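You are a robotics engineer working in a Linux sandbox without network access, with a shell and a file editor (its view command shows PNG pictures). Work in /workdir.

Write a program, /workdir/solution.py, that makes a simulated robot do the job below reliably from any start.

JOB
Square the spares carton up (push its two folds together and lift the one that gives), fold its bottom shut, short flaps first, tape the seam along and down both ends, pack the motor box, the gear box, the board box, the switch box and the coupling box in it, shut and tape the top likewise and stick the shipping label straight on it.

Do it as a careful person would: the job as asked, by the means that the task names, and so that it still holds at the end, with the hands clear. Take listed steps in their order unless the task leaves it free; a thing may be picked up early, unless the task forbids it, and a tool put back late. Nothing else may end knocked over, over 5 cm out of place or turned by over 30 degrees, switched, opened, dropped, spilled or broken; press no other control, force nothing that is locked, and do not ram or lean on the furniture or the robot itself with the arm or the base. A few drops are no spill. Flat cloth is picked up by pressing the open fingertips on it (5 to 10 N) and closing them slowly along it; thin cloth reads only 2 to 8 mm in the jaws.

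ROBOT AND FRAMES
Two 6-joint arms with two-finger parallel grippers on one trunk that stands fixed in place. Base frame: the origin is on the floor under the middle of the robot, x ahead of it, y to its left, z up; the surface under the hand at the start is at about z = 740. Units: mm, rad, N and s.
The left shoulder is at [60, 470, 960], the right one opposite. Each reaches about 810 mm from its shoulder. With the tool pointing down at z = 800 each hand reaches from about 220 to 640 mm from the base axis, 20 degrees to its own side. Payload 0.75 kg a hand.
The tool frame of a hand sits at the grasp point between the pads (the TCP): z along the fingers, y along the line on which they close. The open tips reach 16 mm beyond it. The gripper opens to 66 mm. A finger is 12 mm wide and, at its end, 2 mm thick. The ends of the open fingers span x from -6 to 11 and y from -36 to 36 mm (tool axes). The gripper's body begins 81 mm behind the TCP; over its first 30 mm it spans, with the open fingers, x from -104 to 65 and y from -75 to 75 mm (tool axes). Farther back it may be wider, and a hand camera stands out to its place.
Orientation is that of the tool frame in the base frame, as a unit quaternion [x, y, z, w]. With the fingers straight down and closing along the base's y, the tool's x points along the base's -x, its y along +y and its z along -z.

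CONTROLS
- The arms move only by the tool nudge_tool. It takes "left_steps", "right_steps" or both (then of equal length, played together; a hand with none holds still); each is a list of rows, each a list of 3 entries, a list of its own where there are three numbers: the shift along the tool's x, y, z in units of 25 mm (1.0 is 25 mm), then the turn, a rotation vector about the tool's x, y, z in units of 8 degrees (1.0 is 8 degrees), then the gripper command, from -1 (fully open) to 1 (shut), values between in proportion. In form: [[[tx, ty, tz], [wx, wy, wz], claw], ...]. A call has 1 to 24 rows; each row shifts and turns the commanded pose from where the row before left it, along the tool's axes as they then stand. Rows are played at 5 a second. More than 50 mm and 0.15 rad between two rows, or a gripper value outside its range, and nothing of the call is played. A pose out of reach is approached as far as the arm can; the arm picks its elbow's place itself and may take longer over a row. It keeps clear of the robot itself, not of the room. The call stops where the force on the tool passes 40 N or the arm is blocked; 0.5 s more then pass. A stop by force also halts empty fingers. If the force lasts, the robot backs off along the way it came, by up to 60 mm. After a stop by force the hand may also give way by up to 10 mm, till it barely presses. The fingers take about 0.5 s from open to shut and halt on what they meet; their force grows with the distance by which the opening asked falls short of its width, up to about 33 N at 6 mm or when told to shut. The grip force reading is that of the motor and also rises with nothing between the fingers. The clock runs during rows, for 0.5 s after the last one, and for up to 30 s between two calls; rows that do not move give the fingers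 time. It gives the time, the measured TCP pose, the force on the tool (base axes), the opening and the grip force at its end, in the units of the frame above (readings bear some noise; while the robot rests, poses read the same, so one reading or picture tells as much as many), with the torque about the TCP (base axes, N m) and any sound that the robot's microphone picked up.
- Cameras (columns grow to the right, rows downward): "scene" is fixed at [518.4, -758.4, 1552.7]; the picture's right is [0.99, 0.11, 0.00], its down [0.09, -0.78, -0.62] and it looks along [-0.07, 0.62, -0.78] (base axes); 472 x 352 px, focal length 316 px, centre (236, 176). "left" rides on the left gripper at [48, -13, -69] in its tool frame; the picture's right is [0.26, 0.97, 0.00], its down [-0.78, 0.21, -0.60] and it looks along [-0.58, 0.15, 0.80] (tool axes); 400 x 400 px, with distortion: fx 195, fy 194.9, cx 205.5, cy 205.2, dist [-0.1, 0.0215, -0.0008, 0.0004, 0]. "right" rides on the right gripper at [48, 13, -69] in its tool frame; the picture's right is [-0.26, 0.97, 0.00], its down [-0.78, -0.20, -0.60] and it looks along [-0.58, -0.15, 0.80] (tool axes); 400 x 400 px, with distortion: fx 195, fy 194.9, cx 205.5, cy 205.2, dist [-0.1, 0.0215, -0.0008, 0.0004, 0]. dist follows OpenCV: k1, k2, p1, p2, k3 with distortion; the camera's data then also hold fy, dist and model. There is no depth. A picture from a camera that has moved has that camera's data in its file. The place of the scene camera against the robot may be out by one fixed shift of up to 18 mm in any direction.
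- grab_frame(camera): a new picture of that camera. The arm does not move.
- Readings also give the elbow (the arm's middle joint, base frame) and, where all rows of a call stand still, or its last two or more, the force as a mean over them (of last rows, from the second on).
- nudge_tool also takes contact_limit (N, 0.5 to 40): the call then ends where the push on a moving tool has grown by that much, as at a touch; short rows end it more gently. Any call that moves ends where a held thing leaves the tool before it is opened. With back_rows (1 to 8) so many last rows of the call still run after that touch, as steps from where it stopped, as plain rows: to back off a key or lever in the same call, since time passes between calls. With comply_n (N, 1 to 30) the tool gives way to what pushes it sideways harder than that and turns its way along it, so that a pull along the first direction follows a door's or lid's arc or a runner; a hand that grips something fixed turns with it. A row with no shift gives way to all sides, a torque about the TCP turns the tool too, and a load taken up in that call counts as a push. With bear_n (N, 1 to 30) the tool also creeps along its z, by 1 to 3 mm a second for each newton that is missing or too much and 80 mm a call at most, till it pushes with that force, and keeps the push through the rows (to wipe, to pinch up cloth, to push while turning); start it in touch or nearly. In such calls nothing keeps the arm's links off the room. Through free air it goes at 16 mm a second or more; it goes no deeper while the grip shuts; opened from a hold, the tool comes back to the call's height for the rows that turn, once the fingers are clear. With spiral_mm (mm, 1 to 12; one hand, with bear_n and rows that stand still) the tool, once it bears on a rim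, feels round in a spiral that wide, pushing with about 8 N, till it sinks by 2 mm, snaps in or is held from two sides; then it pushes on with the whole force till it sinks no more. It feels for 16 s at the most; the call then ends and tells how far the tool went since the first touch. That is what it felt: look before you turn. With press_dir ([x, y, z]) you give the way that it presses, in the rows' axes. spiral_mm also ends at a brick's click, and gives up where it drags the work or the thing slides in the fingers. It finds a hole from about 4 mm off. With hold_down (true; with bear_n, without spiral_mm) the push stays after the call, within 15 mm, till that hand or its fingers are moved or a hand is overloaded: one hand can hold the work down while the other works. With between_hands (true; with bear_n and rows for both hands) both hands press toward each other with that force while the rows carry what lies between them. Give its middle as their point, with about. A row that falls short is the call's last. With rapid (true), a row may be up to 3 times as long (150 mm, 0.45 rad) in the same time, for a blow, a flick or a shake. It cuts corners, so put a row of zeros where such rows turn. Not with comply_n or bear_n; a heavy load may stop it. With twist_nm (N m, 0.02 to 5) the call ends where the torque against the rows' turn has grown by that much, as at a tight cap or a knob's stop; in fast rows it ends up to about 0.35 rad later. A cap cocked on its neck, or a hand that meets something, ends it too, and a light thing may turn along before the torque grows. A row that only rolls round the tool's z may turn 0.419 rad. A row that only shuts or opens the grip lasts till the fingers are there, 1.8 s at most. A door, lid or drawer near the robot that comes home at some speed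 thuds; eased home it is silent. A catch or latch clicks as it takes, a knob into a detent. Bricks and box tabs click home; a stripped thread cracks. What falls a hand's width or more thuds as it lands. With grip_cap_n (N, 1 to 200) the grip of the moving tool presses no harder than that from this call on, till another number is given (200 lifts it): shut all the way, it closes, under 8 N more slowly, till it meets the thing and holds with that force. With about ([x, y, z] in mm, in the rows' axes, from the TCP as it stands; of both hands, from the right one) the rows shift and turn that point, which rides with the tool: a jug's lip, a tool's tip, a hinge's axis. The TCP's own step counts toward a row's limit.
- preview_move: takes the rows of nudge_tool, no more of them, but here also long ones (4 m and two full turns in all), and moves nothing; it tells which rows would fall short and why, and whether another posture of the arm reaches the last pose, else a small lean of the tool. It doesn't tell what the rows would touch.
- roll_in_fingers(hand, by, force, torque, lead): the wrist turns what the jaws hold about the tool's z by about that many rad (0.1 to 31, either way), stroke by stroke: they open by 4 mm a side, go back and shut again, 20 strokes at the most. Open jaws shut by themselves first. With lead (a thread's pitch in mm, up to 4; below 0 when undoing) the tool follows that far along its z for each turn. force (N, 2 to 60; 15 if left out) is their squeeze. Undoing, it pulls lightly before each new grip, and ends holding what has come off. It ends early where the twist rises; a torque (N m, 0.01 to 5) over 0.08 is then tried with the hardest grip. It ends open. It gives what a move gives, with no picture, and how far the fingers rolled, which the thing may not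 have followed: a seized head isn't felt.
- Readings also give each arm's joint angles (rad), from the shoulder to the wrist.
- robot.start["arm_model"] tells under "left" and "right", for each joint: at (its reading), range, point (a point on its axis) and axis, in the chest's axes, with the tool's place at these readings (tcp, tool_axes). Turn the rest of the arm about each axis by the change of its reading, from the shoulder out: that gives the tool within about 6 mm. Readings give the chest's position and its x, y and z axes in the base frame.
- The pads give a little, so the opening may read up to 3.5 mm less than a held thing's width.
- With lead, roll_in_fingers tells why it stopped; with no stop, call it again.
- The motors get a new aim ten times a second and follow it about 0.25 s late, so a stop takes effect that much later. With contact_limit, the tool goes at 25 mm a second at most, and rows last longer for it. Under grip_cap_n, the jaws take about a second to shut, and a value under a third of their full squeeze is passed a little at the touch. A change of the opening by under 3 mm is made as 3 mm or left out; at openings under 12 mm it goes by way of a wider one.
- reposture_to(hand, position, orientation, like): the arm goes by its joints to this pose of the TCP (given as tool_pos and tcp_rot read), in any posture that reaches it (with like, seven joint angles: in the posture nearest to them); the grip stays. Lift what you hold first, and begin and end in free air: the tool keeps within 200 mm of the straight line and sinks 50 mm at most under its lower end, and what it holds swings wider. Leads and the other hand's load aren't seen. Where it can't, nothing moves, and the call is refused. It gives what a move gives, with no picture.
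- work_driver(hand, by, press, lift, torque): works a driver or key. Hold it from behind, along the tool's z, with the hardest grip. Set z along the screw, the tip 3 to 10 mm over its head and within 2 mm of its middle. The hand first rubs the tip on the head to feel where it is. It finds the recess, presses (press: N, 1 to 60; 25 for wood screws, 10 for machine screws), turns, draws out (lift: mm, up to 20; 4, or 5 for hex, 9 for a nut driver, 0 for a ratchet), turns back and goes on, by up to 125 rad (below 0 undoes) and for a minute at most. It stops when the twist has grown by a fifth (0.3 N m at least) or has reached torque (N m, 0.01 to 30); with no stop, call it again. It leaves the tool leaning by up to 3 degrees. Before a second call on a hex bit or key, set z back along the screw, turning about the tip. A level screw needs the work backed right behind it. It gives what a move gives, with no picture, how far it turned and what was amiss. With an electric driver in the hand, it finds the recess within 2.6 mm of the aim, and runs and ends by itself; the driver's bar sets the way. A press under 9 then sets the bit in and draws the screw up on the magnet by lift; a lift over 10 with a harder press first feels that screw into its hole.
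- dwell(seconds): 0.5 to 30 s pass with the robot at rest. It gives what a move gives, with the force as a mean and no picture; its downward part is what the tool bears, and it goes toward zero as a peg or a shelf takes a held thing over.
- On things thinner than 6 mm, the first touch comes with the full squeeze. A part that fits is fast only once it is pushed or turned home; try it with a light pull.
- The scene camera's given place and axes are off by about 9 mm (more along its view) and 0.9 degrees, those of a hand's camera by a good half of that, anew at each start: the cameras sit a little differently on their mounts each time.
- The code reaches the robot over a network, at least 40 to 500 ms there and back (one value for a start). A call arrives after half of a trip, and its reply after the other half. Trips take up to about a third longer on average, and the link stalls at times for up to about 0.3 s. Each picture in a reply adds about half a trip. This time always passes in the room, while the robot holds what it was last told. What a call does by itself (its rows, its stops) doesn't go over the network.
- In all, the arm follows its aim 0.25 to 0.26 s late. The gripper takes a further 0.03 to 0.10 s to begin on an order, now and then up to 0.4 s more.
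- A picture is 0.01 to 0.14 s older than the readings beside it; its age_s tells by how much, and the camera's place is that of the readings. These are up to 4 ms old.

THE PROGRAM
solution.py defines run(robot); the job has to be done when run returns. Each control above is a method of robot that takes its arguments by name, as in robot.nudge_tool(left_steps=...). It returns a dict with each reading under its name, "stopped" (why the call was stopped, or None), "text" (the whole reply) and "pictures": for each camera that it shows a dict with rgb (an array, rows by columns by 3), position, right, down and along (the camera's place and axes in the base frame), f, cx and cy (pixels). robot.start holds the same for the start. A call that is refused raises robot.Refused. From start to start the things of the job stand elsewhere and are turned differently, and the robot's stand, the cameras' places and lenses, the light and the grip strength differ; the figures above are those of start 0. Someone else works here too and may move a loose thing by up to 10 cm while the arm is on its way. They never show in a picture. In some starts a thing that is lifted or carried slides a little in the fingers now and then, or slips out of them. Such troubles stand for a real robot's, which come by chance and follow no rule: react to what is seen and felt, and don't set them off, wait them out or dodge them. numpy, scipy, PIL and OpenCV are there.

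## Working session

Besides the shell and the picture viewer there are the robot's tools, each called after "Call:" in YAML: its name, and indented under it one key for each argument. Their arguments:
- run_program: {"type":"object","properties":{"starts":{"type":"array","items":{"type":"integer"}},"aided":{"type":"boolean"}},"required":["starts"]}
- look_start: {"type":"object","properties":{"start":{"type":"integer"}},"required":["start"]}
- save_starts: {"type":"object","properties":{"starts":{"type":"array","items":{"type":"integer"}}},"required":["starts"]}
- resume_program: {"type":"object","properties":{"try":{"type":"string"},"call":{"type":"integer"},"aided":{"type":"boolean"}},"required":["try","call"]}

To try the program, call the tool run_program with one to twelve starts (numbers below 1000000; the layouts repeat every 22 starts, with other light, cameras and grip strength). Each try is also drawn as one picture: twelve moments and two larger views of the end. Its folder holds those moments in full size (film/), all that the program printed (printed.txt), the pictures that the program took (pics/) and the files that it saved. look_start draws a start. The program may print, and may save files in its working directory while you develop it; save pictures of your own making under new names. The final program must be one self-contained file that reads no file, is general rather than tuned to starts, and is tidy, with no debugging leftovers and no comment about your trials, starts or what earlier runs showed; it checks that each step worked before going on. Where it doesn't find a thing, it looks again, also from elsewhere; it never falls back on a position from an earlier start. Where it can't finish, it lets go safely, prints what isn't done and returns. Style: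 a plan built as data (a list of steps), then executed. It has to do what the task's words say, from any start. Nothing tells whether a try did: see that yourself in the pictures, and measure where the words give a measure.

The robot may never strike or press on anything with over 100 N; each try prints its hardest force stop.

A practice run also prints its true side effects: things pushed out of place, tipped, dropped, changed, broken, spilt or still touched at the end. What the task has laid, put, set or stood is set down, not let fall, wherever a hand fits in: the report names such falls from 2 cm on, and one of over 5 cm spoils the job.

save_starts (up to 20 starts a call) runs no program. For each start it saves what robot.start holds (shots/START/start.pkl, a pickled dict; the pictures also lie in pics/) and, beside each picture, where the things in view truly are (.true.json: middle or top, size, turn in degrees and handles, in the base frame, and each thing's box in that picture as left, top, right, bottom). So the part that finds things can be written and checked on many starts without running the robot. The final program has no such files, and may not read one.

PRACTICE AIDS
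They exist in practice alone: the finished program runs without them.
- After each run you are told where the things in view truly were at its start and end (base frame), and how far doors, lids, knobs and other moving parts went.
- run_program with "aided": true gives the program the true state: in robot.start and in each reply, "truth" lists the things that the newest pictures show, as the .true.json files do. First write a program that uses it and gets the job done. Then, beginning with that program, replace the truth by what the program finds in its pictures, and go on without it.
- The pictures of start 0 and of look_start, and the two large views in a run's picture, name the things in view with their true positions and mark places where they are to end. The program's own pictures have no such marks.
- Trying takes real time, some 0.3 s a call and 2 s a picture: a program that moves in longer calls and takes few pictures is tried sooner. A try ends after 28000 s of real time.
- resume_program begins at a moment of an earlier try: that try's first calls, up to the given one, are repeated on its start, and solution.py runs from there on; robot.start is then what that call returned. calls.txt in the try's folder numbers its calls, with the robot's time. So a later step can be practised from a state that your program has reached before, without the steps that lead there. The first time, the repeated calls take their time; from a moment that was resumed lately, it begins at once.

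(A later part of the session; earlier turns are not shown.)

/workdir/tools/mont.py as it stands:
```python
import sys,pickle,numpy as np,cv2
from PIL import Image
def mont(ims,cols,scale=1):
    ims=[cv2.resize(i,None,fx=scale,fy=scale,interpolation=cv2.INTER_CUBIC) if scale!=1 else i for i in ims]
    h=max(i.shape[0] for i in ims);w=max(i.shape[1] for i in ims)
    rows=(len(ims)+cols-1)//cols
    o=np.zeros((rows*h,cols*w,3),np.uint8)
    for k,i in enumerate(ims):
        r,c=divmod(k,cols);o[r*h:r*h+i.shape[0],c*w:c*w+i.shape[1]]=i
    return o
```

```bash
cd /workdir && cat src/l_taping.py src/k_closing.py
```

```text
# ------------------------------------------------------------ steps: taping

GUN_MASS, GUN_HANDLE_WIDTH, GUN_GAP = 0.33, 22.0, 54.0
GUN_TAKEN, GUN_CARRIED = vec(-47, 0, -9, 35, 0), vec(-49, 0, -9.5, 50, 0)
HOVER = 14.0


@dataclass
class Stretch:
    """A part of the tape's way: the stations in the air before it, and those on the card.

    A station is the roller's middle along the seam and above it, and the gun's slope.
    The roller may be off the card's plane by leeway; the tape is heard to rip as it sticks.
    """
    approach: list
    stations: list
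    normal: tuple = (0, 0, 1)
    force: float = 6.0
    leeway: float = 4.0
    rips: int = 2


FAR_END = Stretch([(-170, 62, 70), (-160, -10, 84)], [(-136, -46, 86), (-136, -4, 86)],
                  (-1, 0, 0), 6.0, 14)
SEAM = [Stretch([(-150, 30, 80)], [(-112, 12, 76), (-50, 12, 76)]),
        Stretch([], [(-56, 12, 76), (10, 12, 74)]),
        Stretch([], [(4, 12, 74), (70, 12, 72)]),
        Stretch([], [(64, 12, 72), (116, 12, 70)])]
NEAR_END = Stretch([(150, 22, 44), (154, -6, 24)], [(136, -16, 20), (136, -46, 20)],
                   (1, 0, 0), 4.5, 10)
CUT = [(152, 10, 36), (110, 70, 52), (50, 80, 58)]
STRETCHES = [FAR_END, *SEAM, NEAR_END]
TAPING = [station for part in STRETCHES for station in part.approach + part.stations] + CUT


def tool_on_gun(grip):
    """The tool's pose in the gun's frame; grip is its place on the handle, its lean and its skew."""
    lean, skew = grip[3:]
    axes = yawed(skew) @ axes_zy(vec(sin(lean), 0, -cos(lean)), vec(0, -1, 0))
    return grip[:3] + vec(0, HANDLE[0, 1], 0), axes


def gun_way(carton, grip, stations, shift=(0, 0, 0), steeper=0, swing=0):
    """Waypoints that lead the gun's roller through the stations, shifted along the carton's axes."""
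    (left, front, _), way = yawed(carton.yaw + swing).T, []
    for along, above, slope in np.reshape(stations, (-1, 3)) + (0, 0, steeper):
        axes = np.column_stack([-left * cos(slope) - UP * sin(slope),
                                UP * cos(slope) - left * sin(slope), front])
        pose = carton.at(*vec(along, 0, above) + shift) - axes @ ROLLER, axes
        way.append(compose(pose, tool_on_gun(grip)) + (SHUT,))
    return way


def hold_gun(arm, grip):
    origin, axes = invert(tool_on_gun(grip))
    balls = np.column_stack([origin + GUN_BALLS[:, :3] @ axes.T, GUN_BALLS[:, 3]])
    arm.hold(balls, GUN_MASS, origin + axes @ ROLL, origin + axes @ ROLLER)


def edge_hold(carton):
    """The left hand's waypoints to hold the carton down beside the gun's way."""
    toward = heading(carton.yaw + 150, 32)
    axes = axes_zx(toward, cross(toward, UP))
    point = touching(carton.at(84, -68, 0), UP, axes, SHUT)
    return [shifted(point, UP * 35), pushing(point, -UP * 7)]


def on_lying_gun(place, grip, gap, rise):
    """Waypoints from above the lying gun down to a grip on it."""
    point = compose(gun_lying(*place), tool_on_gun(grip)) + (gap,)
    return [shifted(point, UP * rise), point]


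def see_lying_gun(bench):
    """Find the gun anew with the right hand's camera; gives by how much it is off."""
    before, views = bench.gun, [bench.look('right')]
    bench.put_gun(before)
    match = locate(lambda v: gun_red_parts(gun_lying(*v)), before, (6, 6, 3),
                   [Sight.of(views[0], 'red')])
    place = match.values if match.good(0.6, 40) else None
    for height, reach in (260, 200), (380, 900):
        if place is None:
            views += [bench.peek(vec(*before[:2], TABLE), height, 'right'), bench.look('scene')]
            place = find_gun(views, cells_near(bench.things['gun'], reach))
    if place is None:
        raise Failed('the tape gun is not to be seen')
    place[2] = before[2] + (place[2] - before[2] + 180) % 360 - 180
    bench.put_gun(place)
    return norm((place - before) * (1, 1, 2)) + 100 * (len(views) > 1)


def see_held_gun(bench):
    """Find how the gun sits in the fingers."""
    if abs(bench.gap('right') + 1 - GUN_HANDLE_WIDTH) > 5:
        raise Slipped('the tape gun is gone from the fingers')
    view, tool = bench.look('right'), bench.pose('right')
    view.hidden = view.border
    for spread in vec(4, 2, 3, 4, 2), vec(15, 3, 6, 10, 3):
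        match = locate(lambda grip: gun_red_parts(compose(tool, invert(tool_on_gun(grip)))),
                       bench.gun_grip, spread, [Sight.of(view, 'red')])
        if match.good(0.45, 90):
            bench.gun_grip = match.values
            break
    hold_gun(bench.arms['right'], bench.gun_grip)


def take_gun(bench):
    """Grip the handle from the side; the gun then droops till its handle rests against the hand."""
    if bench.arms['right'].mass:
        return
    if not bench.things['gun']:
        see_lying_gun(bench)
    last_seen = bench.gun
    for _ in range(3):
        bench.enter('right', on_lying_gun(bench.gun, GUN_TAKEN, GUN_GAP, 90), UPRIGHT)
        if see_lying_gun(bench) < 25:
            break
    if norm((bench.gun - last_seen) * (1, 1, 2)) > 30:
        bench.gun_home = bench.gun_home + bench.gun - last_seen
    bench.move('right', on_lying_gun(bench.gun, GUN_TAKEN, GUN_GAP, 40), 10)
    bench.settle('right')
    bench.grip('right', SHUT)
    if abs(bench.gap('right') + 1 - GUN_HANDLE_WIDTH) > 4.5:
        raise Failed('the fingers did not close on the gun\'s handle')
    bench.gun_grip, bench.gun_aside, bench.things['gun'] = GUN_CARRIED, 0.0, []
    bench.move('right', [pushing(on_lying_gun(bench.gun, GUN_TAKEN, SHUT, 40)[0], UP * 3)], 5)
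    hold_gun(bench.arms['right'], GUN_CARRIED)
    bench.move('right', on_lying_gun(bench.gun, GUN_CARRIED, SHUT, 110)[:1], 10, 0.06)
    see_held_gun(bench)
    if norm(bench.gun_grip[:3] - GUN_CARRIED[:3]) > 12:
        lay_gun_down(bench)
        raise Failed('the gun sat badly in the fingers')


def reachable_gun_way(bench, stations, shift=(0, 0, 0)):
    """The gun's way through the stations, steeper and swung round where the arm is too short."""
    for steeper, swing in (0, 0), (3, 0), (6, 1), (9, 2), (9, 4), (12, 6), (15, 8):
        way = gun_way(bench.carton, bench.gun_grip, stations, shift, steeper, swing)
        if not way or bench.path_through('right', way, UPRIGHT)[1] > 4:
            break
    return way


def roll_tape(bench, stretch):
    """Press the roller on and roll it along; where no tape is heard, try beside that line.

    A roller that seems too deep is on the card all the same if the gun pries the fingers apart.
    """
    carton, normal, before = bench.carton, vec(*stretch.normal), bench.heard.count('rip')

    def lead(stations, aside, height, stride, force=0.0):
        way = reachable_gun_way(bench, stations, vec(0, bench.gun_aside + aside, 0) + normal * height)
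        bench.move('right', [pushing(point, carton.axes @ normal * -force) for point in way],
                   stride, 0.06)

    height, first, last = 0.0, stretch.stations[:1], stretch.stations[-1:]
    lead(stretch.approach, 0, 0, 14)
    for aside in (0, -9, 9, -18, 18):
        see_held_gun(bench)
        lead(first, aside, height + HOVER, 14)
        bench.settle('right')
        unloaded = bench.gap('right')
        for _ in range(4):
            lead(first, aside, height, 4, stretch.force)
            error = bench.lag('right') @ carton.axes @ normal
            pried = bench.gap('right') > unloaded + 0.35
            if abs(error) < stretch.leeway or (error < 0 and pried):
                break
            height += error
            if abs(height) > 28:
                raise Failed('the roller does not meet the carton where it should')
        lead(stretch.stations[1:], aside, height, 4, stretch.force)
        caught = bench.lag('right')[2] > 15
        lead(last, aside, height + HOVER, 6)
        if not caught and bench.heard.count('rip') - before >= stretch.rips:
            bench.gun_aside += aside
            return
    raise Failed('the tape does not stick')


def bring_gun(bench):
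    take_gun(bench)
    bench.enter('right', reachable_gun_way(bench, FAR_END.approach), UPRIGHT)


def tape_seam(bench):
    """Once the tape holds the flaps, the left hand moves out of the gun's way."""
    roll_tape(bench, SEAM[0])
    bench.shift('left', UP * 25, 8)
    way = edge_hold(bench.carton)
    bench.move('left', way[:1], 20, 0.1)
    bench.move('left', way[1:], 8)
    for stretch in SEAM[1:]:
        roll_tape(bench, stretch)


def tape_near_end(bench):
    roll_tape(bench, NEAR_END)
    cut_tape(bench)


def cut_tape(bench):
    bench.move('right', reachable_gun_way(bench, CUT), 12, 0.06)
    bench.shift('left', UP * 40, 10)


def lay_gun_down(bench):
    """The gun lands on its nose and settles flat as the hand comes down."""
    arm = bench.arms['right']
    see_held_gun(bench)
    landing = vec(*bench.gun_grip[:3], GUN_TAKEN[3], bench.gun_grip[4])
    above, down = on_lying_gun(bench.gun_home, landing, SHUT, 70)
    bench.enter('right', on_lying_gun(bench.gun_home, bench.gun_grip, SHUT, 100)[:1] + [above, down],
                UPRIGHT)
    bench.move('right', [above], 10, 0.06)
    bench.settle('right')
    bench.move('right', [pushing(down, -UP * 4)], 5)
    arm.hold(NOTHING)
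    bench.move('right', [down], 4)
    bench.grip('right', GUN_GAP)
    bench.put_gun(bench.gun_home)
    bench.move('right', on_lying_gun(bench.gun, GUN_TAKEN, GUN_GAP, 90)[:1], 15)
    see_lying_gun(bench)


def return_gun(bench):
    """Lay the gun down where it was found; if it has ended up off that place, take it once more."""
    bench.rest('left')
    for _ in range(3):
        (lay_gun_down if bench.arms['right'].mass else see_lying_gun)(bench)
        off = bench.gun - bench.gun_home
        if norm(off[:2]) < 36 and cos(off[2]) > cos(22):
            return
        take_gun(bench)
    raise Failed('the tape gun does not stay in its place')


def tape_shown(view, carton, stretch):
    """At each station: 1 if the seam is orange or gleams, -1 if it is like the card, 0 if hidden."""
    normal, shown = vec(*stretch.normal), []
    if (view.pose[0] - carton.at(*vec(LENGTH / 2, 0, 0) * normal)) @ carton.axes @ normal < 40:
        return np.zeros(3)
    for along, above, _ in np.linspace(*stretch.stations, 3):
        point = vec(along, 0, above) - 12 * normal
        point = np.clip(point, (-124, 0, -40), (124, 0, -10)) if normal[0] else point * (0.95, 0, 0)
        pixels = view.project(np.array([carton.at(*point + (0, aside, 0))
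                                        for aside in (-8, 8, -52, 52)]))
        orange, gleam = (view.sample(image, pixels) @ (0.5, 0.5, -0.5, -0.5)
                         for image in (view.red - view.blue, np.log(view.light)))
        in_sight = not view.sample(view.hidden, pixels, 1).any()
        shown.append(in_sight * (1 if max(orange, gleam, orange + gleam) > 0.11 else -1))
    return vec(*shown)


def bare_stretches(bench):
    """Look at the carton from beyond either end; gives the stretches where tape is missing."""
    carton, views, votes = bench.carton, [bench.look('scene')], []

    def nudge(values):
        return replace(carton, centre=carton.centre + values[:3], axes=yawed(carton.yaw + values[3]))

    for hand, sign in zip(HANDS, (1, -1)):
        end = carton.at(sign * LENGTH / 2, 0, 0)
        toward = unit(sign * carton.axes[:, 0] + unit((SHOULDER[hand] - end) * (1, 1, 0)))
        views.append(bench.peek(end, 130, hand, toward, 200))
        bench.rest(hand)
    for view in views:
        match = locate(lambda v: corners(nudge(v).blocks()), np.zeros(4), (7, 7, 5, 2),
                       [bench.sight_of(view, 'carton', 'brown')])
        votes.append([tape_shown(bench.calibration.place(view), nudge(match.values), stretch)
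                      for stretch in STRETCHES])
    bare = (np.max(votes, axis=0) < 1) & (np.min(votes, axis=0) < 0)
    return list(itertools.compress(STRETCHES, bare.any(1)))


def mend_tape(bench):
    """Where a part of the tape is missing, a second strip is run over the first."""
    see_standing(bench)
    bare = bare_stretches(bench)
    if bare:
        way = edge_hold(bench.carton)
        bench.enter('left', way)
        bench.move('left', way[1:], 8)
        bring_gun(bench)
        for stretch in STRETCHES:
            roll_tape(bench, replace(stretch, rips=int(stretch in bare)))
        cut_tape(bench)
        return_gun(bench)
        raise Failed('a second strip of tape was needed')


# -------------------------------------------------- steps: folding the flaps

FLARE = -8.0


def see_standing(bench, free_hands=HANDS, doubt=(8, 8, 4), views=(), loose=None):
    """Find the standing carton anew; gives by how much it is off where it was thought to be.

    An open tube may be skewed; loose names a flap whose angle is not known.
    """
    before = bench.carton
    skews = not before.shut_below and max(before.upper[2:]) <= 0 and not loose

    def make(values):
        carton = replace(before, centre=vec(*values[:2], before.centre[2]), axes=yawed(values[2]),
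                         opening=values[3] if skews else 90.0)
        return carton.folded(**{loose: values[3]}) if loose else carton

    angle, spread = (25, 20) if loose else (before.opening, 12 if skews else 0.1)
    bench.see_carton(make, (*before.centre[:2], before.yaw, angle), (*doubt, spread), free_hands, views)
    return np.abs(corners(bench.carton.blocks()) - corners(before.blocks())).max()


def flared(carton, angle=FLARE):
    return carton.folded(front=angle, back=angle)


def front_flap_grip(carton, gap=SHUT):
    return carton.pinch('front', carton.upper[2], -30, -20, gap)


def flaring_ways(carton, site):
    """Each hand's waypoints to pinch a long flap, lift the carton onto the site and bend the flap."""
    placed = Carton.standing(*site, shut_below=carton.shut_below).opened(carton.opening)
    stages = [replace(tube, centre=tube.centre + UP * 9) for tube in (carton, placed)]
    stages += [flared(placed, angle) for angle in (0, -13, -26, FLARE)]
    return {hand: [drawn_back(grip(carton), 70, OPEN), grip(carton, OPEN)] + list(map(grip, stages))
            for hand, grip in zip(HANDS, (back_flap_grip, front_flap_grip))}


def right_flap_way(carton):
    """The right hand pinches its short flap, squares the tube by it and folds the flap half way.

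    An open tube is worked well past square first, so that its creases give and it stays square.
    """
    def grip(opening, angle=0, gap=SHUT):
        return carton.opened(opening).pinch('right', angle, -50, 35, gap, 80)

    square = 90 if carton.shut_below else 91
    openings = [] if carton.shut_below else [*np.linspace(carton.opening, 132, 7)[1:], 118, 104, square]
    first = grip(carton.opening, 0, OPEN)
    return ([drawn_back(first, 60, OPEN), first] + [grip(opening) for opening in openings]
            + [pushing(grip(square, angle), -UP * force)
               for angle, force in ((0, 7), (10, 9), (24, 9), (39, 9), (54, 7))])


def right_stroke_way(carton):
    """The outer fingertip strokes the flap down.

    In the open tube it creases the flap so far that it stays down, and comes out again.
    Over the contents it goes on to hold the flap.
    """
    stations = [(58, -61, 35, 53, 12, 69), (70, -62, 35, 46, 22, 70), (84, -60, 35, 34, 32, 68)]
    if carton.shut_below:
        stations += [(94, -48, 30, 14, 34, 66), (96, -25, 20, -12, 28, 62), (95, -5, 12, -35, 12, 50)]
    else:
        stations += [(angle, -58, 36, tilt, 34, radius) for angle, tilt, radius in (
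            (100, 20, 64), (120, 12, 56), (138, 11, 50), (110, 11, 52), (80, 11, 58))]
    return [carton.stroke('right', *station) for station in stations]


def right_flap_hold(carton):
    """The right hand's waypoints to keep its flap down from outside, clear of the back flap."""
    point = carton.stroke('right', 95, 36, 0, -46, SHUT, 34)
    return [shifted(point[:3], UP * 45), point, pushing(point, -UP * 7)]


def bracing_way(carton):
    """The right hand astride the front flap's end, one fingertip on its flap, one on the wall."""
    axes = carton.pinch('front', -20, 0, -57)[1]
    inner = -np.sign(axes[:, 1] @ carton.axes[:, 1])
    wide, narrow = (carton.press('right', 98, 51, 32, axes, gap, inner * gap / 2) for gap in (60, 37))
    return [shifted(wide[:3], carton.axes @ vec(-40, 10, 75)), shifted(wide[:3], UP * 25),
            pushing(wide, -UP * 6), pushing(narrow, -UP * 6)]


def straddle(carton, short, roll=0.0, gap=OPEN):
    """The left hand astride the back flap's end, its inner fingertip on the left flap."""
    axes = carton.pinch('back', roll, 0, 50 - roll / 10)[1]
    inner = np.sign(axes[:, 1] @ carton.axes[:, 1])
    radius = np.interp(short, (15, 75, 104), (73, 55, 36))
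    along = np.interp(short, (12, 36, 90), (-48, -31, -33))
    return carton.press('left', short, along, radius, axes, gap, inner * gap / 2)


def left_flap_way(carton):
    way = [straddle(carton, short) for short in (-18, 0, 12, 24, 36, 50, 64)]
    return [shifted(way[0], carton.axes @ vec(15, 0, 60))] + way


def back_flap_way(carton):
    """The outer finger folds the back flap, while the inner one keeps the left flap under it.

    At the end it slides to and fro along the flap, so that friction cannot keep it off its place.
    """
    def harder(point, forward, down):
        return pushing(point, point[3] + carton.axes @ vec(0, forward, -down))

    way = [straddle(carton, 76), straddle(carton, 88)]
    way += [harder(straddle(carton, 100, roll, gap), forward, down)
            for roll, gap, forward, down in ((0, 66, 1, 2), (25, 62, 3, 3), (45, 52, 6, 5),
                                             (49, 39, 8, 6), (49, 29, 8, 5))]
    return way + [harder(carton.stroke('back', angle, along, 45, tilt, gap, radius), forward, down)
                  for angle, along, tilt, gap, radius, forward, down in (
                      (69, 86, 36, 30, 42, 6, 3), (71, 86, 20, 50, 42, 5, 2),
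                      (80, 84, 4, 62, 44, 3.5, 1.5), (90, 80, -6, 54, 48, 2.5, 1),
                      (90, 52, -10, 12, 48, 0, 1), (90, 88, -10, 12, 48, 0, 1),
                      (90, 66, -10, 12, 50, 0, 1))]


def back_flap_hold(carton):
    return pushing(carton.stroke('back', 90, 70, 45, -12, SHUT, 51), -UP * 13)


def wall_hook(carton, slide=1):
    """The left hand's inner finger goes on holding the back flap; the outer one hooks the wall."""
    return [pushing(carton.stroke('back', 90, 70 + along * slide, 45, tilt, gap, radius, -1), -UP * 13)
            for along, tilt, gap, radius in ((0, 14, SHUT, 52), (-10, 14, 14, 52), (16, 14, OPEN, 48),
                                             (-14, 12, OPEN, 47), (0, -18, OPEN, 47), (-2, -20, 56, 48))]


def front_flap_way(carton):
    """The right hand's fingertip folds the front flap; at the end it feels that the flap is there."""
    axes = carton.pinch('front', -30, 0, -25)[1]
    way = [carton.press('front', angle, np.interp(angle, (45, 90), (36, 18)),
                        np.interp(angle, (30, 90), (74, 60)), axes)
           for angle in (-30, -12, 0, 15, 30, 45, 60, 75, 90)]
    return [shifted(way[0], UP * 70)] + way + [pushing(way[-1], -UP * 11)]


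def seam_hold(carton, tilt=0, force=15):
    """The left hand's waypoint with a fingertip on either long flap."""
    return pushing(carton.stroke('back', 90, 70, 50, tilt, 60, 56), -UP * force)


def left_closing_way(carton):
    """All that the left hand does, without leaving the carton, till the seam is taped."""
    hold, square = back_flap_grip(carton, OPEN), carton.opened(90)
    return ([drawn_back(hold, 70, OPEN), hold] + left_flap_way(square) + back_flap_way(square)
            + wall_hook(square) + [seam_hold(square, -12), seam_hold(square)] + edge_hold(square))


def right_closing_way(carton):
    square = carton.opened(90)
    return right_flap_way(carton) + right_stroke_way(square) + right_flap_hold(square)


def flare_long_flaps(bench):
    """Bend the long flaps outward, so that the short ones pass freely between them."""
    see_standing(bench)
    ways = flaring_ways(bench.carton, bench.site)
    bench.make_way('left', ways['left'])
    for hand, way in ways.items():
        bench.enter(hand, way)
    if see_standing(bench, ()) > 20:
        raise Failed('the carton has been moved')
    ways = flaring_ways(bench.carton, bench.site)
    for hand, way in ways.items():
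        pinch_flap(bench, hand, way[1])
    bench.together({hand: way[2:] for hand, way in ways.items()}, 7, 0.06)
    bench.put_carton(flared(Carton.standing(*bench.site, shut_below=bench.carton.shut_below))
                     .opened(bench.carton.opening))
    for hand in HANDS[::-1]:
        let_go(bench, hand, OPEN, 80)
    see_standing(bench)
    square = bench.carton.opened(90)
    if norm((vec(*square.centre[:2], square.yaw) - bench.site) * (1, 1, 3)) > 26:
        raise Failed('the carton does not stand on its site')


def fold_right_flap(bench):
    """The left hand holds the carton by its back flap while the right one folds the right flap."""
    see_standing(bench)
    bench.make_way('left', left_closing_way(bench.carton))
    bench.enter('left', left_closing_way(bench.carton))
    bench.enter('right', right_closing_way(bench.carton))
    if see_standing(bench, ()) > 20:
        raise Failed('the carton has been moved')
    hold, way = back_flap_grip(bench.carton, OPEN), right_flap_way(bench.carton)
    pinch_flap(bench, 'left', hold)
    bench.move('left', [pushing(back_flap_grip(bench.carton), -UP * 6)], 8)
    pinch_flap(bench, 'right', way[1])
    bench.move('right', way[2:-4], 12, 0.07)
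    bench.move('right', way[-4:], 7, 0.07)
    bench.put_carton(bench.carton.opened(90).folded(right=90))
    bench.move('right', right_stroke_way(bench.carton), 7, 0.07)
    if bench.carton.shut_below:
        bench.move('right', right_flap_hold(bench.carton)[1:], 10)
    else:
        bench.shift('right', UP * 90, 20)
        grip = front_flap_grip(bench.carton, OPEN)
        bench.enter('right', [drawn_back(grip, 60, OPEN), grip])
        pinch_flap(bench, 'right', grip)
        bench.move('right', [pushing(front_flap_grip(bench.carton), -UP * 8)], 8)


def let_go(bench, hand, gap, distance):
    here = bench.arms[hand].pose
    bench.move(hand, [drawn_back(here, 0, gap)] * 2 + [drawn_back(here, distance, gap)], 20)


def retreat(bench, hand):
    """Let go of the card and draw the hand back from where it really is."""
    here, gap = bench.pose(hand), bench.gap(hand)
    gap = np.clip(max(bench.arms[hand].gap, gap + 16), 30, OPEN) * (gap > 1)
    bench.move(hand, [drawn_back(here, 0, gap)] * 2 + [shifted(drawn_back(here, 70, gap), UP * 30)], 15)


def keep_down(bench, hold, *sides):
    """Feel that the left hand bears on these flaps; if they got away, press them down anew."""
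    for _ in range(3):
        if abs(bench.lag('left')[2]) < 8:
            return
        retreat(bench, 'left')
        bench.put_carton(bench.carton.folded(**dict.fromkeys(sides, 55)))
        see_standing(bench, (), (15, 15, 8))
        bench.put_carton(bench.carton.folded(**dict.fromkeys(sides, 90)))
        bench.move('left', [shifted(hold(bench.carton)[:3], UP * 80)], 20)
        bench.move('left', [hold(bench.carton)], 6)
    raise Failed('the flaps do not stay shut')


def fold_left_flap(bench):
    let_go(bench, 'left', 44, 75)
    see_standing(bench, ())
    way = left_flap_way(bench.carton)
    bench.move('left', way[:2], 25)
    bench.move('left', way[2:], 7)
    bench.put_carton(bench.carton.opened(90).folded(left=90))


def fold_back_flap(bench):
    carton = bench.carton
    if not carton.shut_below:
        let_go(bench, 'right', OPEN, 60)
        way = bracing_way(carton)
        bench.enter('right', way)
        bench.move('right', way[1:], 12)
    bench.move('left', back_flap_way(carton) + [back_flap_hold(carton)], 7, 0.06)
    bench.put_carton(carton.folded(back=90))
    if carton.shut_below:
        bench.shift('right', carton.axes @ vec(-25, 0, 30), 10)
        bench.shift('right', carton.axes @ vec(-15, 0, 80), 25)
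    else:
        bench.move('right', bracing_way(carton)[-2::-1], 15)
    keep_down(bench, back_flap_hold, 'back')
    see_standing(bench, ())


def push_front_flap(bench):
    """The left hand pulls against the right one's push, the harder the more the carton yields."""
    way, hook, front = front_flap_way(bench.carton), wall_hook(bench.carton), bench.carton.axes[:, 1]
    bench.move('left', hook, 8, 0.07)
    bench.enter('right', way)
    bench.move('right', way[1:2], 20)
    pull, hooked = 6.0, bench.lag('left')
    try:
        for point, share in zip(way[2:], (0.2, 0.5, 0.95, 1, 0.85, 0.55, 0.25, 0.1, 0.1)):
            bench.together({'left': [pushing(hook[-1], hook[-1][3] + front * pull * share)],
                            'right': [point]}, 8)
            pull = np.clip(pull + 0.15 * (hooked - bench.lag('left')) @ front, 4, 10)
        folded = norm(bench.lag('right') * (0.6, 0.6, 1)) < 12 and abs(bench.lag('left')[2]) < 9
    except Failed as trouble:
        print(f'trouble with the front flap: {trouble}')
        folded = False
    bench.move('left', wall_hook(bench.carton, 0)[::-1] + [back_flap_hold(bench.carton)], 8, 0.07)
    return folded


def fold_front_flap(bench):
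    for _ in range(4):
        if push_front_flap(bench):
            break
        retreat(bench, 'right')
        bench.shift('right', UP * 60, 20)
        bench.put_carton(bench.carton.folded(front=25))
        keep_down(bench, back_flap_hold, 'back')
        see_standing(bench, ('right',), (15, 15, 8), loose='front')
        bench.move('left', [back_flap_hold(bench.carton)], 6)
    else:
        raise Failed('the front flap does not fold')
    bench.put_carton(bench.carton.folded(front=90))
    bench.move('right', front_flap_way(bench.carton)[-2:-1], 8)
    bench.move('left', [seam_hold(bench.carton, -12, 10), seam_hold(bench.carton)], 7, 0.06)
    bench.shift('right', UP * 20, 8)
    bench.shift('right', UP * 70)
    keep_down(bench, seam_hold, 'back', 'front')
    see_standing(bench, ())
```

```bash
cd /workdir && cat src/y_site.py src/z_plan.py src/m_flip.py; cat dev/lib.py | head -80
```

```text
# ------------------------------------------------ steps: choosing the site

def site_jobs(bench, carton):
    """The work at a site, the likeliest to fail first: hand, waypoints and what they may touch."""
    site = (*carton.centre[:2], carton.yaw)
    yield 'right', gun_way(carton, GUN_CARRIED, TAPING), ('table', 'gun')
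    yield 'left', left_closing_way(carton), ('table',)
    yield 'right', right_closing_way(carton.opened(90 if carton.shut_below else 54)), ('table',)
    yield 'right', front_flap_way(carton), ('table',)
    for hand, way in flaring_ways(carton.opened(90 if carton.shut_below else 52), site).items():
        yield hand, way, ()
    if not carton.shut_below:
        yield 'right', bracing_way(carton), ()
        yield 'right', [drawn_back(front_flap_grip(carton), 60, OPEN), front_flap_grip(carton)], ()
    for hand, way in turning_ways(bench.carton if carton.shut_below else carton, site).items():
        yield hand, way[10:] if carton.shut_below else way[:4], ('table',)


def site_ease(bench, carton, floor):
    """The margin by which the carton can be worked on where it stands; floor cuts it short."""
    obstacles, skewed = bench.loose(['carton']) + [PLATFORM], 90 if carton.shut_below else 52
    ease = min(cell_value(bench.depth, corners(carton.blocks()[:4]).reshape(-1, 3)).min() + 38,
               room_between(carton.blocks(), obstacles) - 15,
               room_between(carton.opened(skewed).blocks(), obstacles))
    for hand, way, ignored in site_jobs(bench, carton):
        if ease <= floor:
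            break
        if 'gun' in ignored:
            hold_gun(bench.arms[hand], GUN_CARRIED)
        ease = min(ease, bench.ease(hand, way, (), ('arm', 'carton', *ignored),
                                    UPRIGHT if 'gun' in ignored else EITHER_WRIST))
        bench.arms[hand].hold(NOTHING)
    return ease


def label_ease(bench, carton, pinches, ease, floor):
    """What is left of a site's margin when the label has to be put on there too."""
    trial = copy.copy(bench)
    trial.things = dict(bench.things)
    trial.put_carton(replace(carton, upper=(90,) * 4))
    for margin, worth in ((15, np.inf), (9, 14), (4, 8)):
        if min(ease, worth) > floor and plan_label(trial, pinches, margin):
            return min(ease, worth)
    return ease - 40


def choose_site(bench, shut_below):
    """Find the place for the standing carton with the most room and reach for all the work."""
    best, site, pinches = -150.0, vec(450, -190, 120), label_pinches(bench)
    for scale in np.linspace(1, 0.1, 400):
        other = site + bench.random.normal(size=3) * scale * (40, 40, 10)
        carton = flared(Carton.standing(*other, shut_below=shut_below))
        ease = site_ease(bench, carton, best)
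        if shut_below and ease > max(best, 0):
            ease = max(label_ease(bench, carton, pinches, ease, best), ease / 100)
        if ease > best:
            best, site = ease, other
    if best < -12:
        raise Failed('no room to stand the carton')
    bench.site = site


# ---------------------------------------------------------------- the plan

def back_off(bench, hands=HANDS):
    """Let go of the carton and take the hands out of the way; a hand with a load stays."""
    for hand in hands:
        arm = bench.arms[hand]
        try:
            if len(arm.held) and bench.gap(hand) > 5:
                continue
            arm.hold(NOTHING)
            if bench.room(hand, arm.aim, OPEN) < 25:
                retreat(bench, hand)
            bench.rest(hand)
        except Failed as trouble:
            print(f'the {hand} hand could not back off: {trouble}')


def give_up(bench, steps):
    """Put the tape gun back if it is in the hand, and say what is left undone."""
    try:
        if bench.arms['right'].mass:
            inward = unit(SHOULDER['right'] - bench.pose('right')[0])
            bench.shift('right', UP * 70 + inward * 30, 10)
            lay_gun_down(bench)
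    except Failed as trouble:
        print(f'the tape gun could not be put back: {trouble}')
    back_off(bench)
    print('not done:', '; '.join(dict.fromkeys(step.purpose for step in steps)))


@dataclass
class Step:
    """A part of the job; after a try that fails, the given hands back off."""
    purpose: str
    action: callable
    arguments: tuple = ()
    tries: int = 3
    hands: tuple = HANDS


def shutting(face):
    """The steps that fold the flaps of the upturned face shut, short ones first, and tape them."""
    return [
        Step(f'fold the {face} shut', fold_right_flap),
        Step(f'fold the {face} shut', fold_left_flap, tries=1),
        Step(f'fold the {face} shut', fold_back_flap, tries=1),
        Step(f'fold the {face} shut', fold_front_flap, tries=1),
        Step('take the tape gun', bring_gun, hands=('right',)),
        Step(f'tape the {face}', roll_tape, (FAR_END,), tries=1),
        Step(f'tape the {face}', tape_seam, tries=1),
        Step(f'tape the {face}', tape_near_end, tries=1),
        Step('put the tape gun back', return_gun),
        Step(f'check the tape on the {face}', mend_tape),
    ]


PLAN = [
    Step('calibrate the arms and cameras', calibrate),
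    Step('find the things on the table', survey),
    Step('clear the boxes off the work place', park_boxes, tries=12),
    Step('choose a site for the open tube', choose_site, (False,), tries=1),
    Step('square the carton and stand it up', erect_carton, tries=6),
    Step('spread the long flaps', flare_long_flaps),
    *shutting('bottom'),
    Step('choose a site for packing', choose_site, (True,), tries=1),
    Step('turn the carton over', turn_carton_over),
    Step('spread the long flaps', flare_long_flaps),
    *[Step(f'pack the {name}', pack_box, (name,), tries=6) for name in BOXES],
    *shutting('top'),
    Step('lay the label on', lay_label),
    Step('press the label down', press_label, tries=2),
]


def perform(bench, step):
    for _ in range(step.tries):
        try:
            step.action(bench, *step.arguments)
            return True
        except Failed as trouble:
            print(f'trouble in "{step.purpose}": {trouble}')
            back_off(bench, step.hands)
    return False


def run(robot):
    bench = Bench(robot)
    for index, step in enumerate(PLAN):
        if not perform(bench, step):
            give_up(bench, PLAN[index:])
            return
    print('done')


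# -------------------------------------------- steps: turning the carton over

TURNING_AXIS, TURNING_HEIGHT, SQUEEZE = -78.0, 180.0, 11.0


def turning_ways(carton, site, slant=24, first_dip=8):
    """Each hand's waypoints to squeeze the carton by its short walls and roll it onto the site.

    The left hand's two fingertips turn it; the right hand's shut ones are the pivot.
    """
    start = carton.at(0, 0, TURNING_AXIS)
    end = vec(*site[:2], TABLE - TURNING_AXIS)

    def grips(share, rise, clear, force):
        middle = start + (end - start) * share
        middle[2] += rise * (TABLE + TURNING_HEIGHT - middle[2])
        yaw = carton.yaw + (site[2] - carton.yaw) * share
        left, front, _ = yawed(yaw).T
        jaws = spin(left * -np.radians(15 + 180 * share)) @ front
        dip = (first_dip + (8 - first_dip) * share) * cos(180 * share)
        turner = axes_zy(-left * cos(dip) - cross(left, jaws) * sin(dip), jaws)
        pivot = axes_zx(heading(yaw - slant, 8), -UP)
        reach = left * (LENGTH / 2 + BOARD + clear)
        return (pushing(touching(middle + reach, left, turner, 60), -left * force),
                pushing(touching(middle - reach, -left, pivot, SHUT), left * force))

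    stages = [grips(0, 0, 30, 0), grips(0, 0, 5, 0), grips(0, 0, 0, SQUEEZE)]
    stages += [grips(share, 1, 0, SQUEEZE) for share in np.linspace(0, 1, 13)]
    stages += [grips(1, -0.04, 0, SQUEEZE), grips(1, 0, 5, 0), grips(1, 0, 30, 0)]
    return dict(zip(HANDS, map(list, zip(*stages))))


def turn_carton_over(bench):
    for hand in HANDS:
        bench.rest(hand)
    see_standing(bench)

    def ease(hand, **style):
        way = turning_ways(bench.carton, bench.site, **style)[hand]
        return min(8, bench.ease(hand, way, (), ('arm', 'carton', 'table')))

    style = (max((24, 32, 40, 48), key=lambda slant: ease('right', slant=slant)),
             max((8, 14, 20), key=lambda dip: ease('left', first_dip=dip)))
    for hand, way in turning_ways(bench.carton, bench.site, *style).items():
        bench.enter(hand, way)
        bench.settle(hand)
    if see_standing(bench, ()) > 20:
        raise Failed('the carton has been moved')
    ways = turning_ways(bench.carton, bench.site, *style)

    def go(stages, stride):
        bench.together({hand: way[stages] for hand, way in ways.items()}, stride, 0.08)

    go(np.s_[:2], 10)
    go(np.s_[2:3], 5)
    if max(norm(bench.lag(hand)) for hand in HANDS) > 16:
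        raise Failed('the hands do not meet the carton as they should')
    go(np.s_[3:4], 7)
    go(np.s_[4:-3], 12)
    go(np.s_[-3:-2], 7)
    go(np.s_[-2:], 6)
    bench.put_carton(Carton.standing(*bench.site, shut_below=True))
    for hand in HANDS:
        bench.rest(hand)
    see_standing(bench)
"loads src/*.py into one namespace for offline tests"
import glob,sys,json,os,pickle,time
sys.path[:0]=['/workdir/tools']
for _f in sorted(glob.glob('/workdir/src/*.py')): exec(compile(open(_f).read(),_f,'exec'),globals())
from PIL import Image
from mont import mont
np.set_printoptions(precision=1,suppress=True,linewidth=200)
def loadpic(path):
    path=path.replace('.png','').replace('.json','');d=json.load(open(path+'.json'));d['rgb']=np.array(Image.open(path+'.png').convert('RGB'));return d
def oldview(path,cam):
    p=loadpic(path);return View({**p['read'],'pictures':{cam:p}},cam)
def save(ims,cols,name='a'): Image.fromarray(mont([np.clip(i if i.ndim==3 else np.dstack([i]*3),0,255).astype(np.uint8) for i in ims],cols)).save(f'/workdir/v/{name}.png')
def show(view,pieces=(),s=1,col=(255,0,255),im=None):
    if im is None:
        im=view.rgb*(1-.35*(view.hidden>0))[...,None];im=cv2.resize(np.clip(im,0,255).astype(np.uint8),None,fx=s,fy=s,interpolation=cv2.INTER_CUBIC)
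    for p in pieces: cv2.polylines(im,[cv2.convexHull(np.rint(((view.project(p)+.5)*s-.5)*16).astype(np.int32))],True,col,1,cv2.LINE_AA,4)
    return im
def chart(b,extra=(),s=2):
    "top view of a bench: robot at the bottom"
    im=np.dstack([b.clear*60,(b.depth>0)*70+b.clear*60,b.clear*90]).astype(np.uint8);im=cv2.resize(im,None,fx=s,fy=s,interpolation=cv2.INTER_NEAREST)
    px=lambda c:((c[:,:2]-GRID[0,0])/CELL*s)[:,::-1].astype(np.int32)
    for B,col in((b.loose(),(255,255,0)),(list(extra),(255,0,255))):
        for c in (corners(B) if B else []): cv2.polylines(im,[cv2.convexHull(px(c))],True,col,1)
    for h in HANDS: cv2.circle(im,tuple(map(int,px(SHOULDER[h][None])[0])),int(585/CELL*s),(255,255,255),1)
    return im[::-1,::-1][:,40*s:]
def rundir(r): return sorted(glob.glob(f'/workdir/runs/{r}*'))[-1] if not os.path.isdir(f'/workdir/runs/{r}') else f'/workdir/runs/{r}'
def restore(b,state):
    st=dict(state);b.truth=st.pop('truth',None)
    b.calibration.__dict__.update(st.pop('calibration'))
    for h,a in st.pop('arms').items(): b.arms[h].__dict__.update(a)
    c=st.pop('carton');b.carton=c and Carton(**c);b.__dict__.update(st);return b
def loadstate(r,call=10**9):
    "bench as it was at the last step's end up to that call"
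    d=rundir(r);f=[x for x in sorted(glob.glob(d+'/state*.pkl')) if int(x[-8:-4])<=call][-1]
    class R: start=pickle.load(open('/workdir/shots/0/start.pkl','rb'))
    st=pickle.load(open(f,'rb'));b=restore(Bench(R),st)
    if 'cast' not in st['calibration']:
        f0=sorted(glob.glob(d+'/state*.pkl'))[0];b0=restore(Bench(R),pickle.load(open(f0,'rb')));b0.calibration.cast=dict.fromkeys(b0.calibration.cast,np.zeros(2))
        if int(f0[-8:-4])<90 and not os.environ.get('NOCAST'): b0.calibration.balance(runviews(r,b0,0,33),corners(b0.carton.blocks()))
        b.calibration.cast=b0.calibration.cast
    return b
def runviews(r,b,lo=0,hi=10**9):
    out=[];rd={}
    for n,x in readings(r).items():
        rd={**rd,**x}
        for cam,p in rd['pictures'].items():
            if lo<=n<=hi:
                v=b.calibration.place(View({**rd,'pictures':{cam:{**p,'rgb':cv2.imdecode(p['rgb'],1)}}},cam));v.n=n;out.append(v)
    return out
def readings(r):
    f=rundir(r)+'/readings.pkl';return pickle.load(open(f,'rb')) if os.path.exists(f) else {}
```

```bash
cd /workdir && grep -n "MARK\|trouble\|not done\|Failed\|step" runs/115_start72/log.txt | tail -40; cat runs/115_start72/printed.txt | tail -20
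```

```text
4:MARK 32
8:MARK 46
96:PRINT trouble in "clear the boxes off the work place": the motor box has been moved
97:PRINT trouble in "clear the boxes off the work place": the motor box has been moved
114:MARK 195
118:MARK 195
141:MARK 221
155:MARK 234
175:MARK 255
183:MARK 263
200:MARK 278
222:MARK 298
232:MARK 310
244:MARK 318
280:MARK 349
299:MARK 362
312:MARK 376
318:MARK 386
323:MARK 387
341:MARK 410
355:MARK 423
380:MARK 451
404:MARK 477
426:MARK 502
452:MARK 529
476:MARK 554
492:MARK 569
500:MARK 574
515:MARK 586
537:MARK 606
548:MARK 619
562:MARK 629
600:MARK 662
625:MARK 681
638:MARK 695
642:PRINT trouble in "check the tape on the top": the carton does not show where or as it should be
644:PRINT trouble in "check the tape on the top": the carton does not show where or as it should be
646:PRINT trouble in "check the tape on the top": the carton does not show where or as it should be
648:MARK 719
651:PRINT not done: check the tape on the top; lay the label on; press the label down
trouble in "clear the boxes off the work place": the motor box has been moved
trouble in "clear the boxes off the work place": the motor box has been moved
trouble in "check the tape on the top": the carton does not show where or as it should be
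trouble in "check the tape on the top": the carton does not show where or as it should be
trouble in "check the tape on the top": the carton does not show where or as it should be
not done: check the tape on the top; lay the label on; press the label down
```

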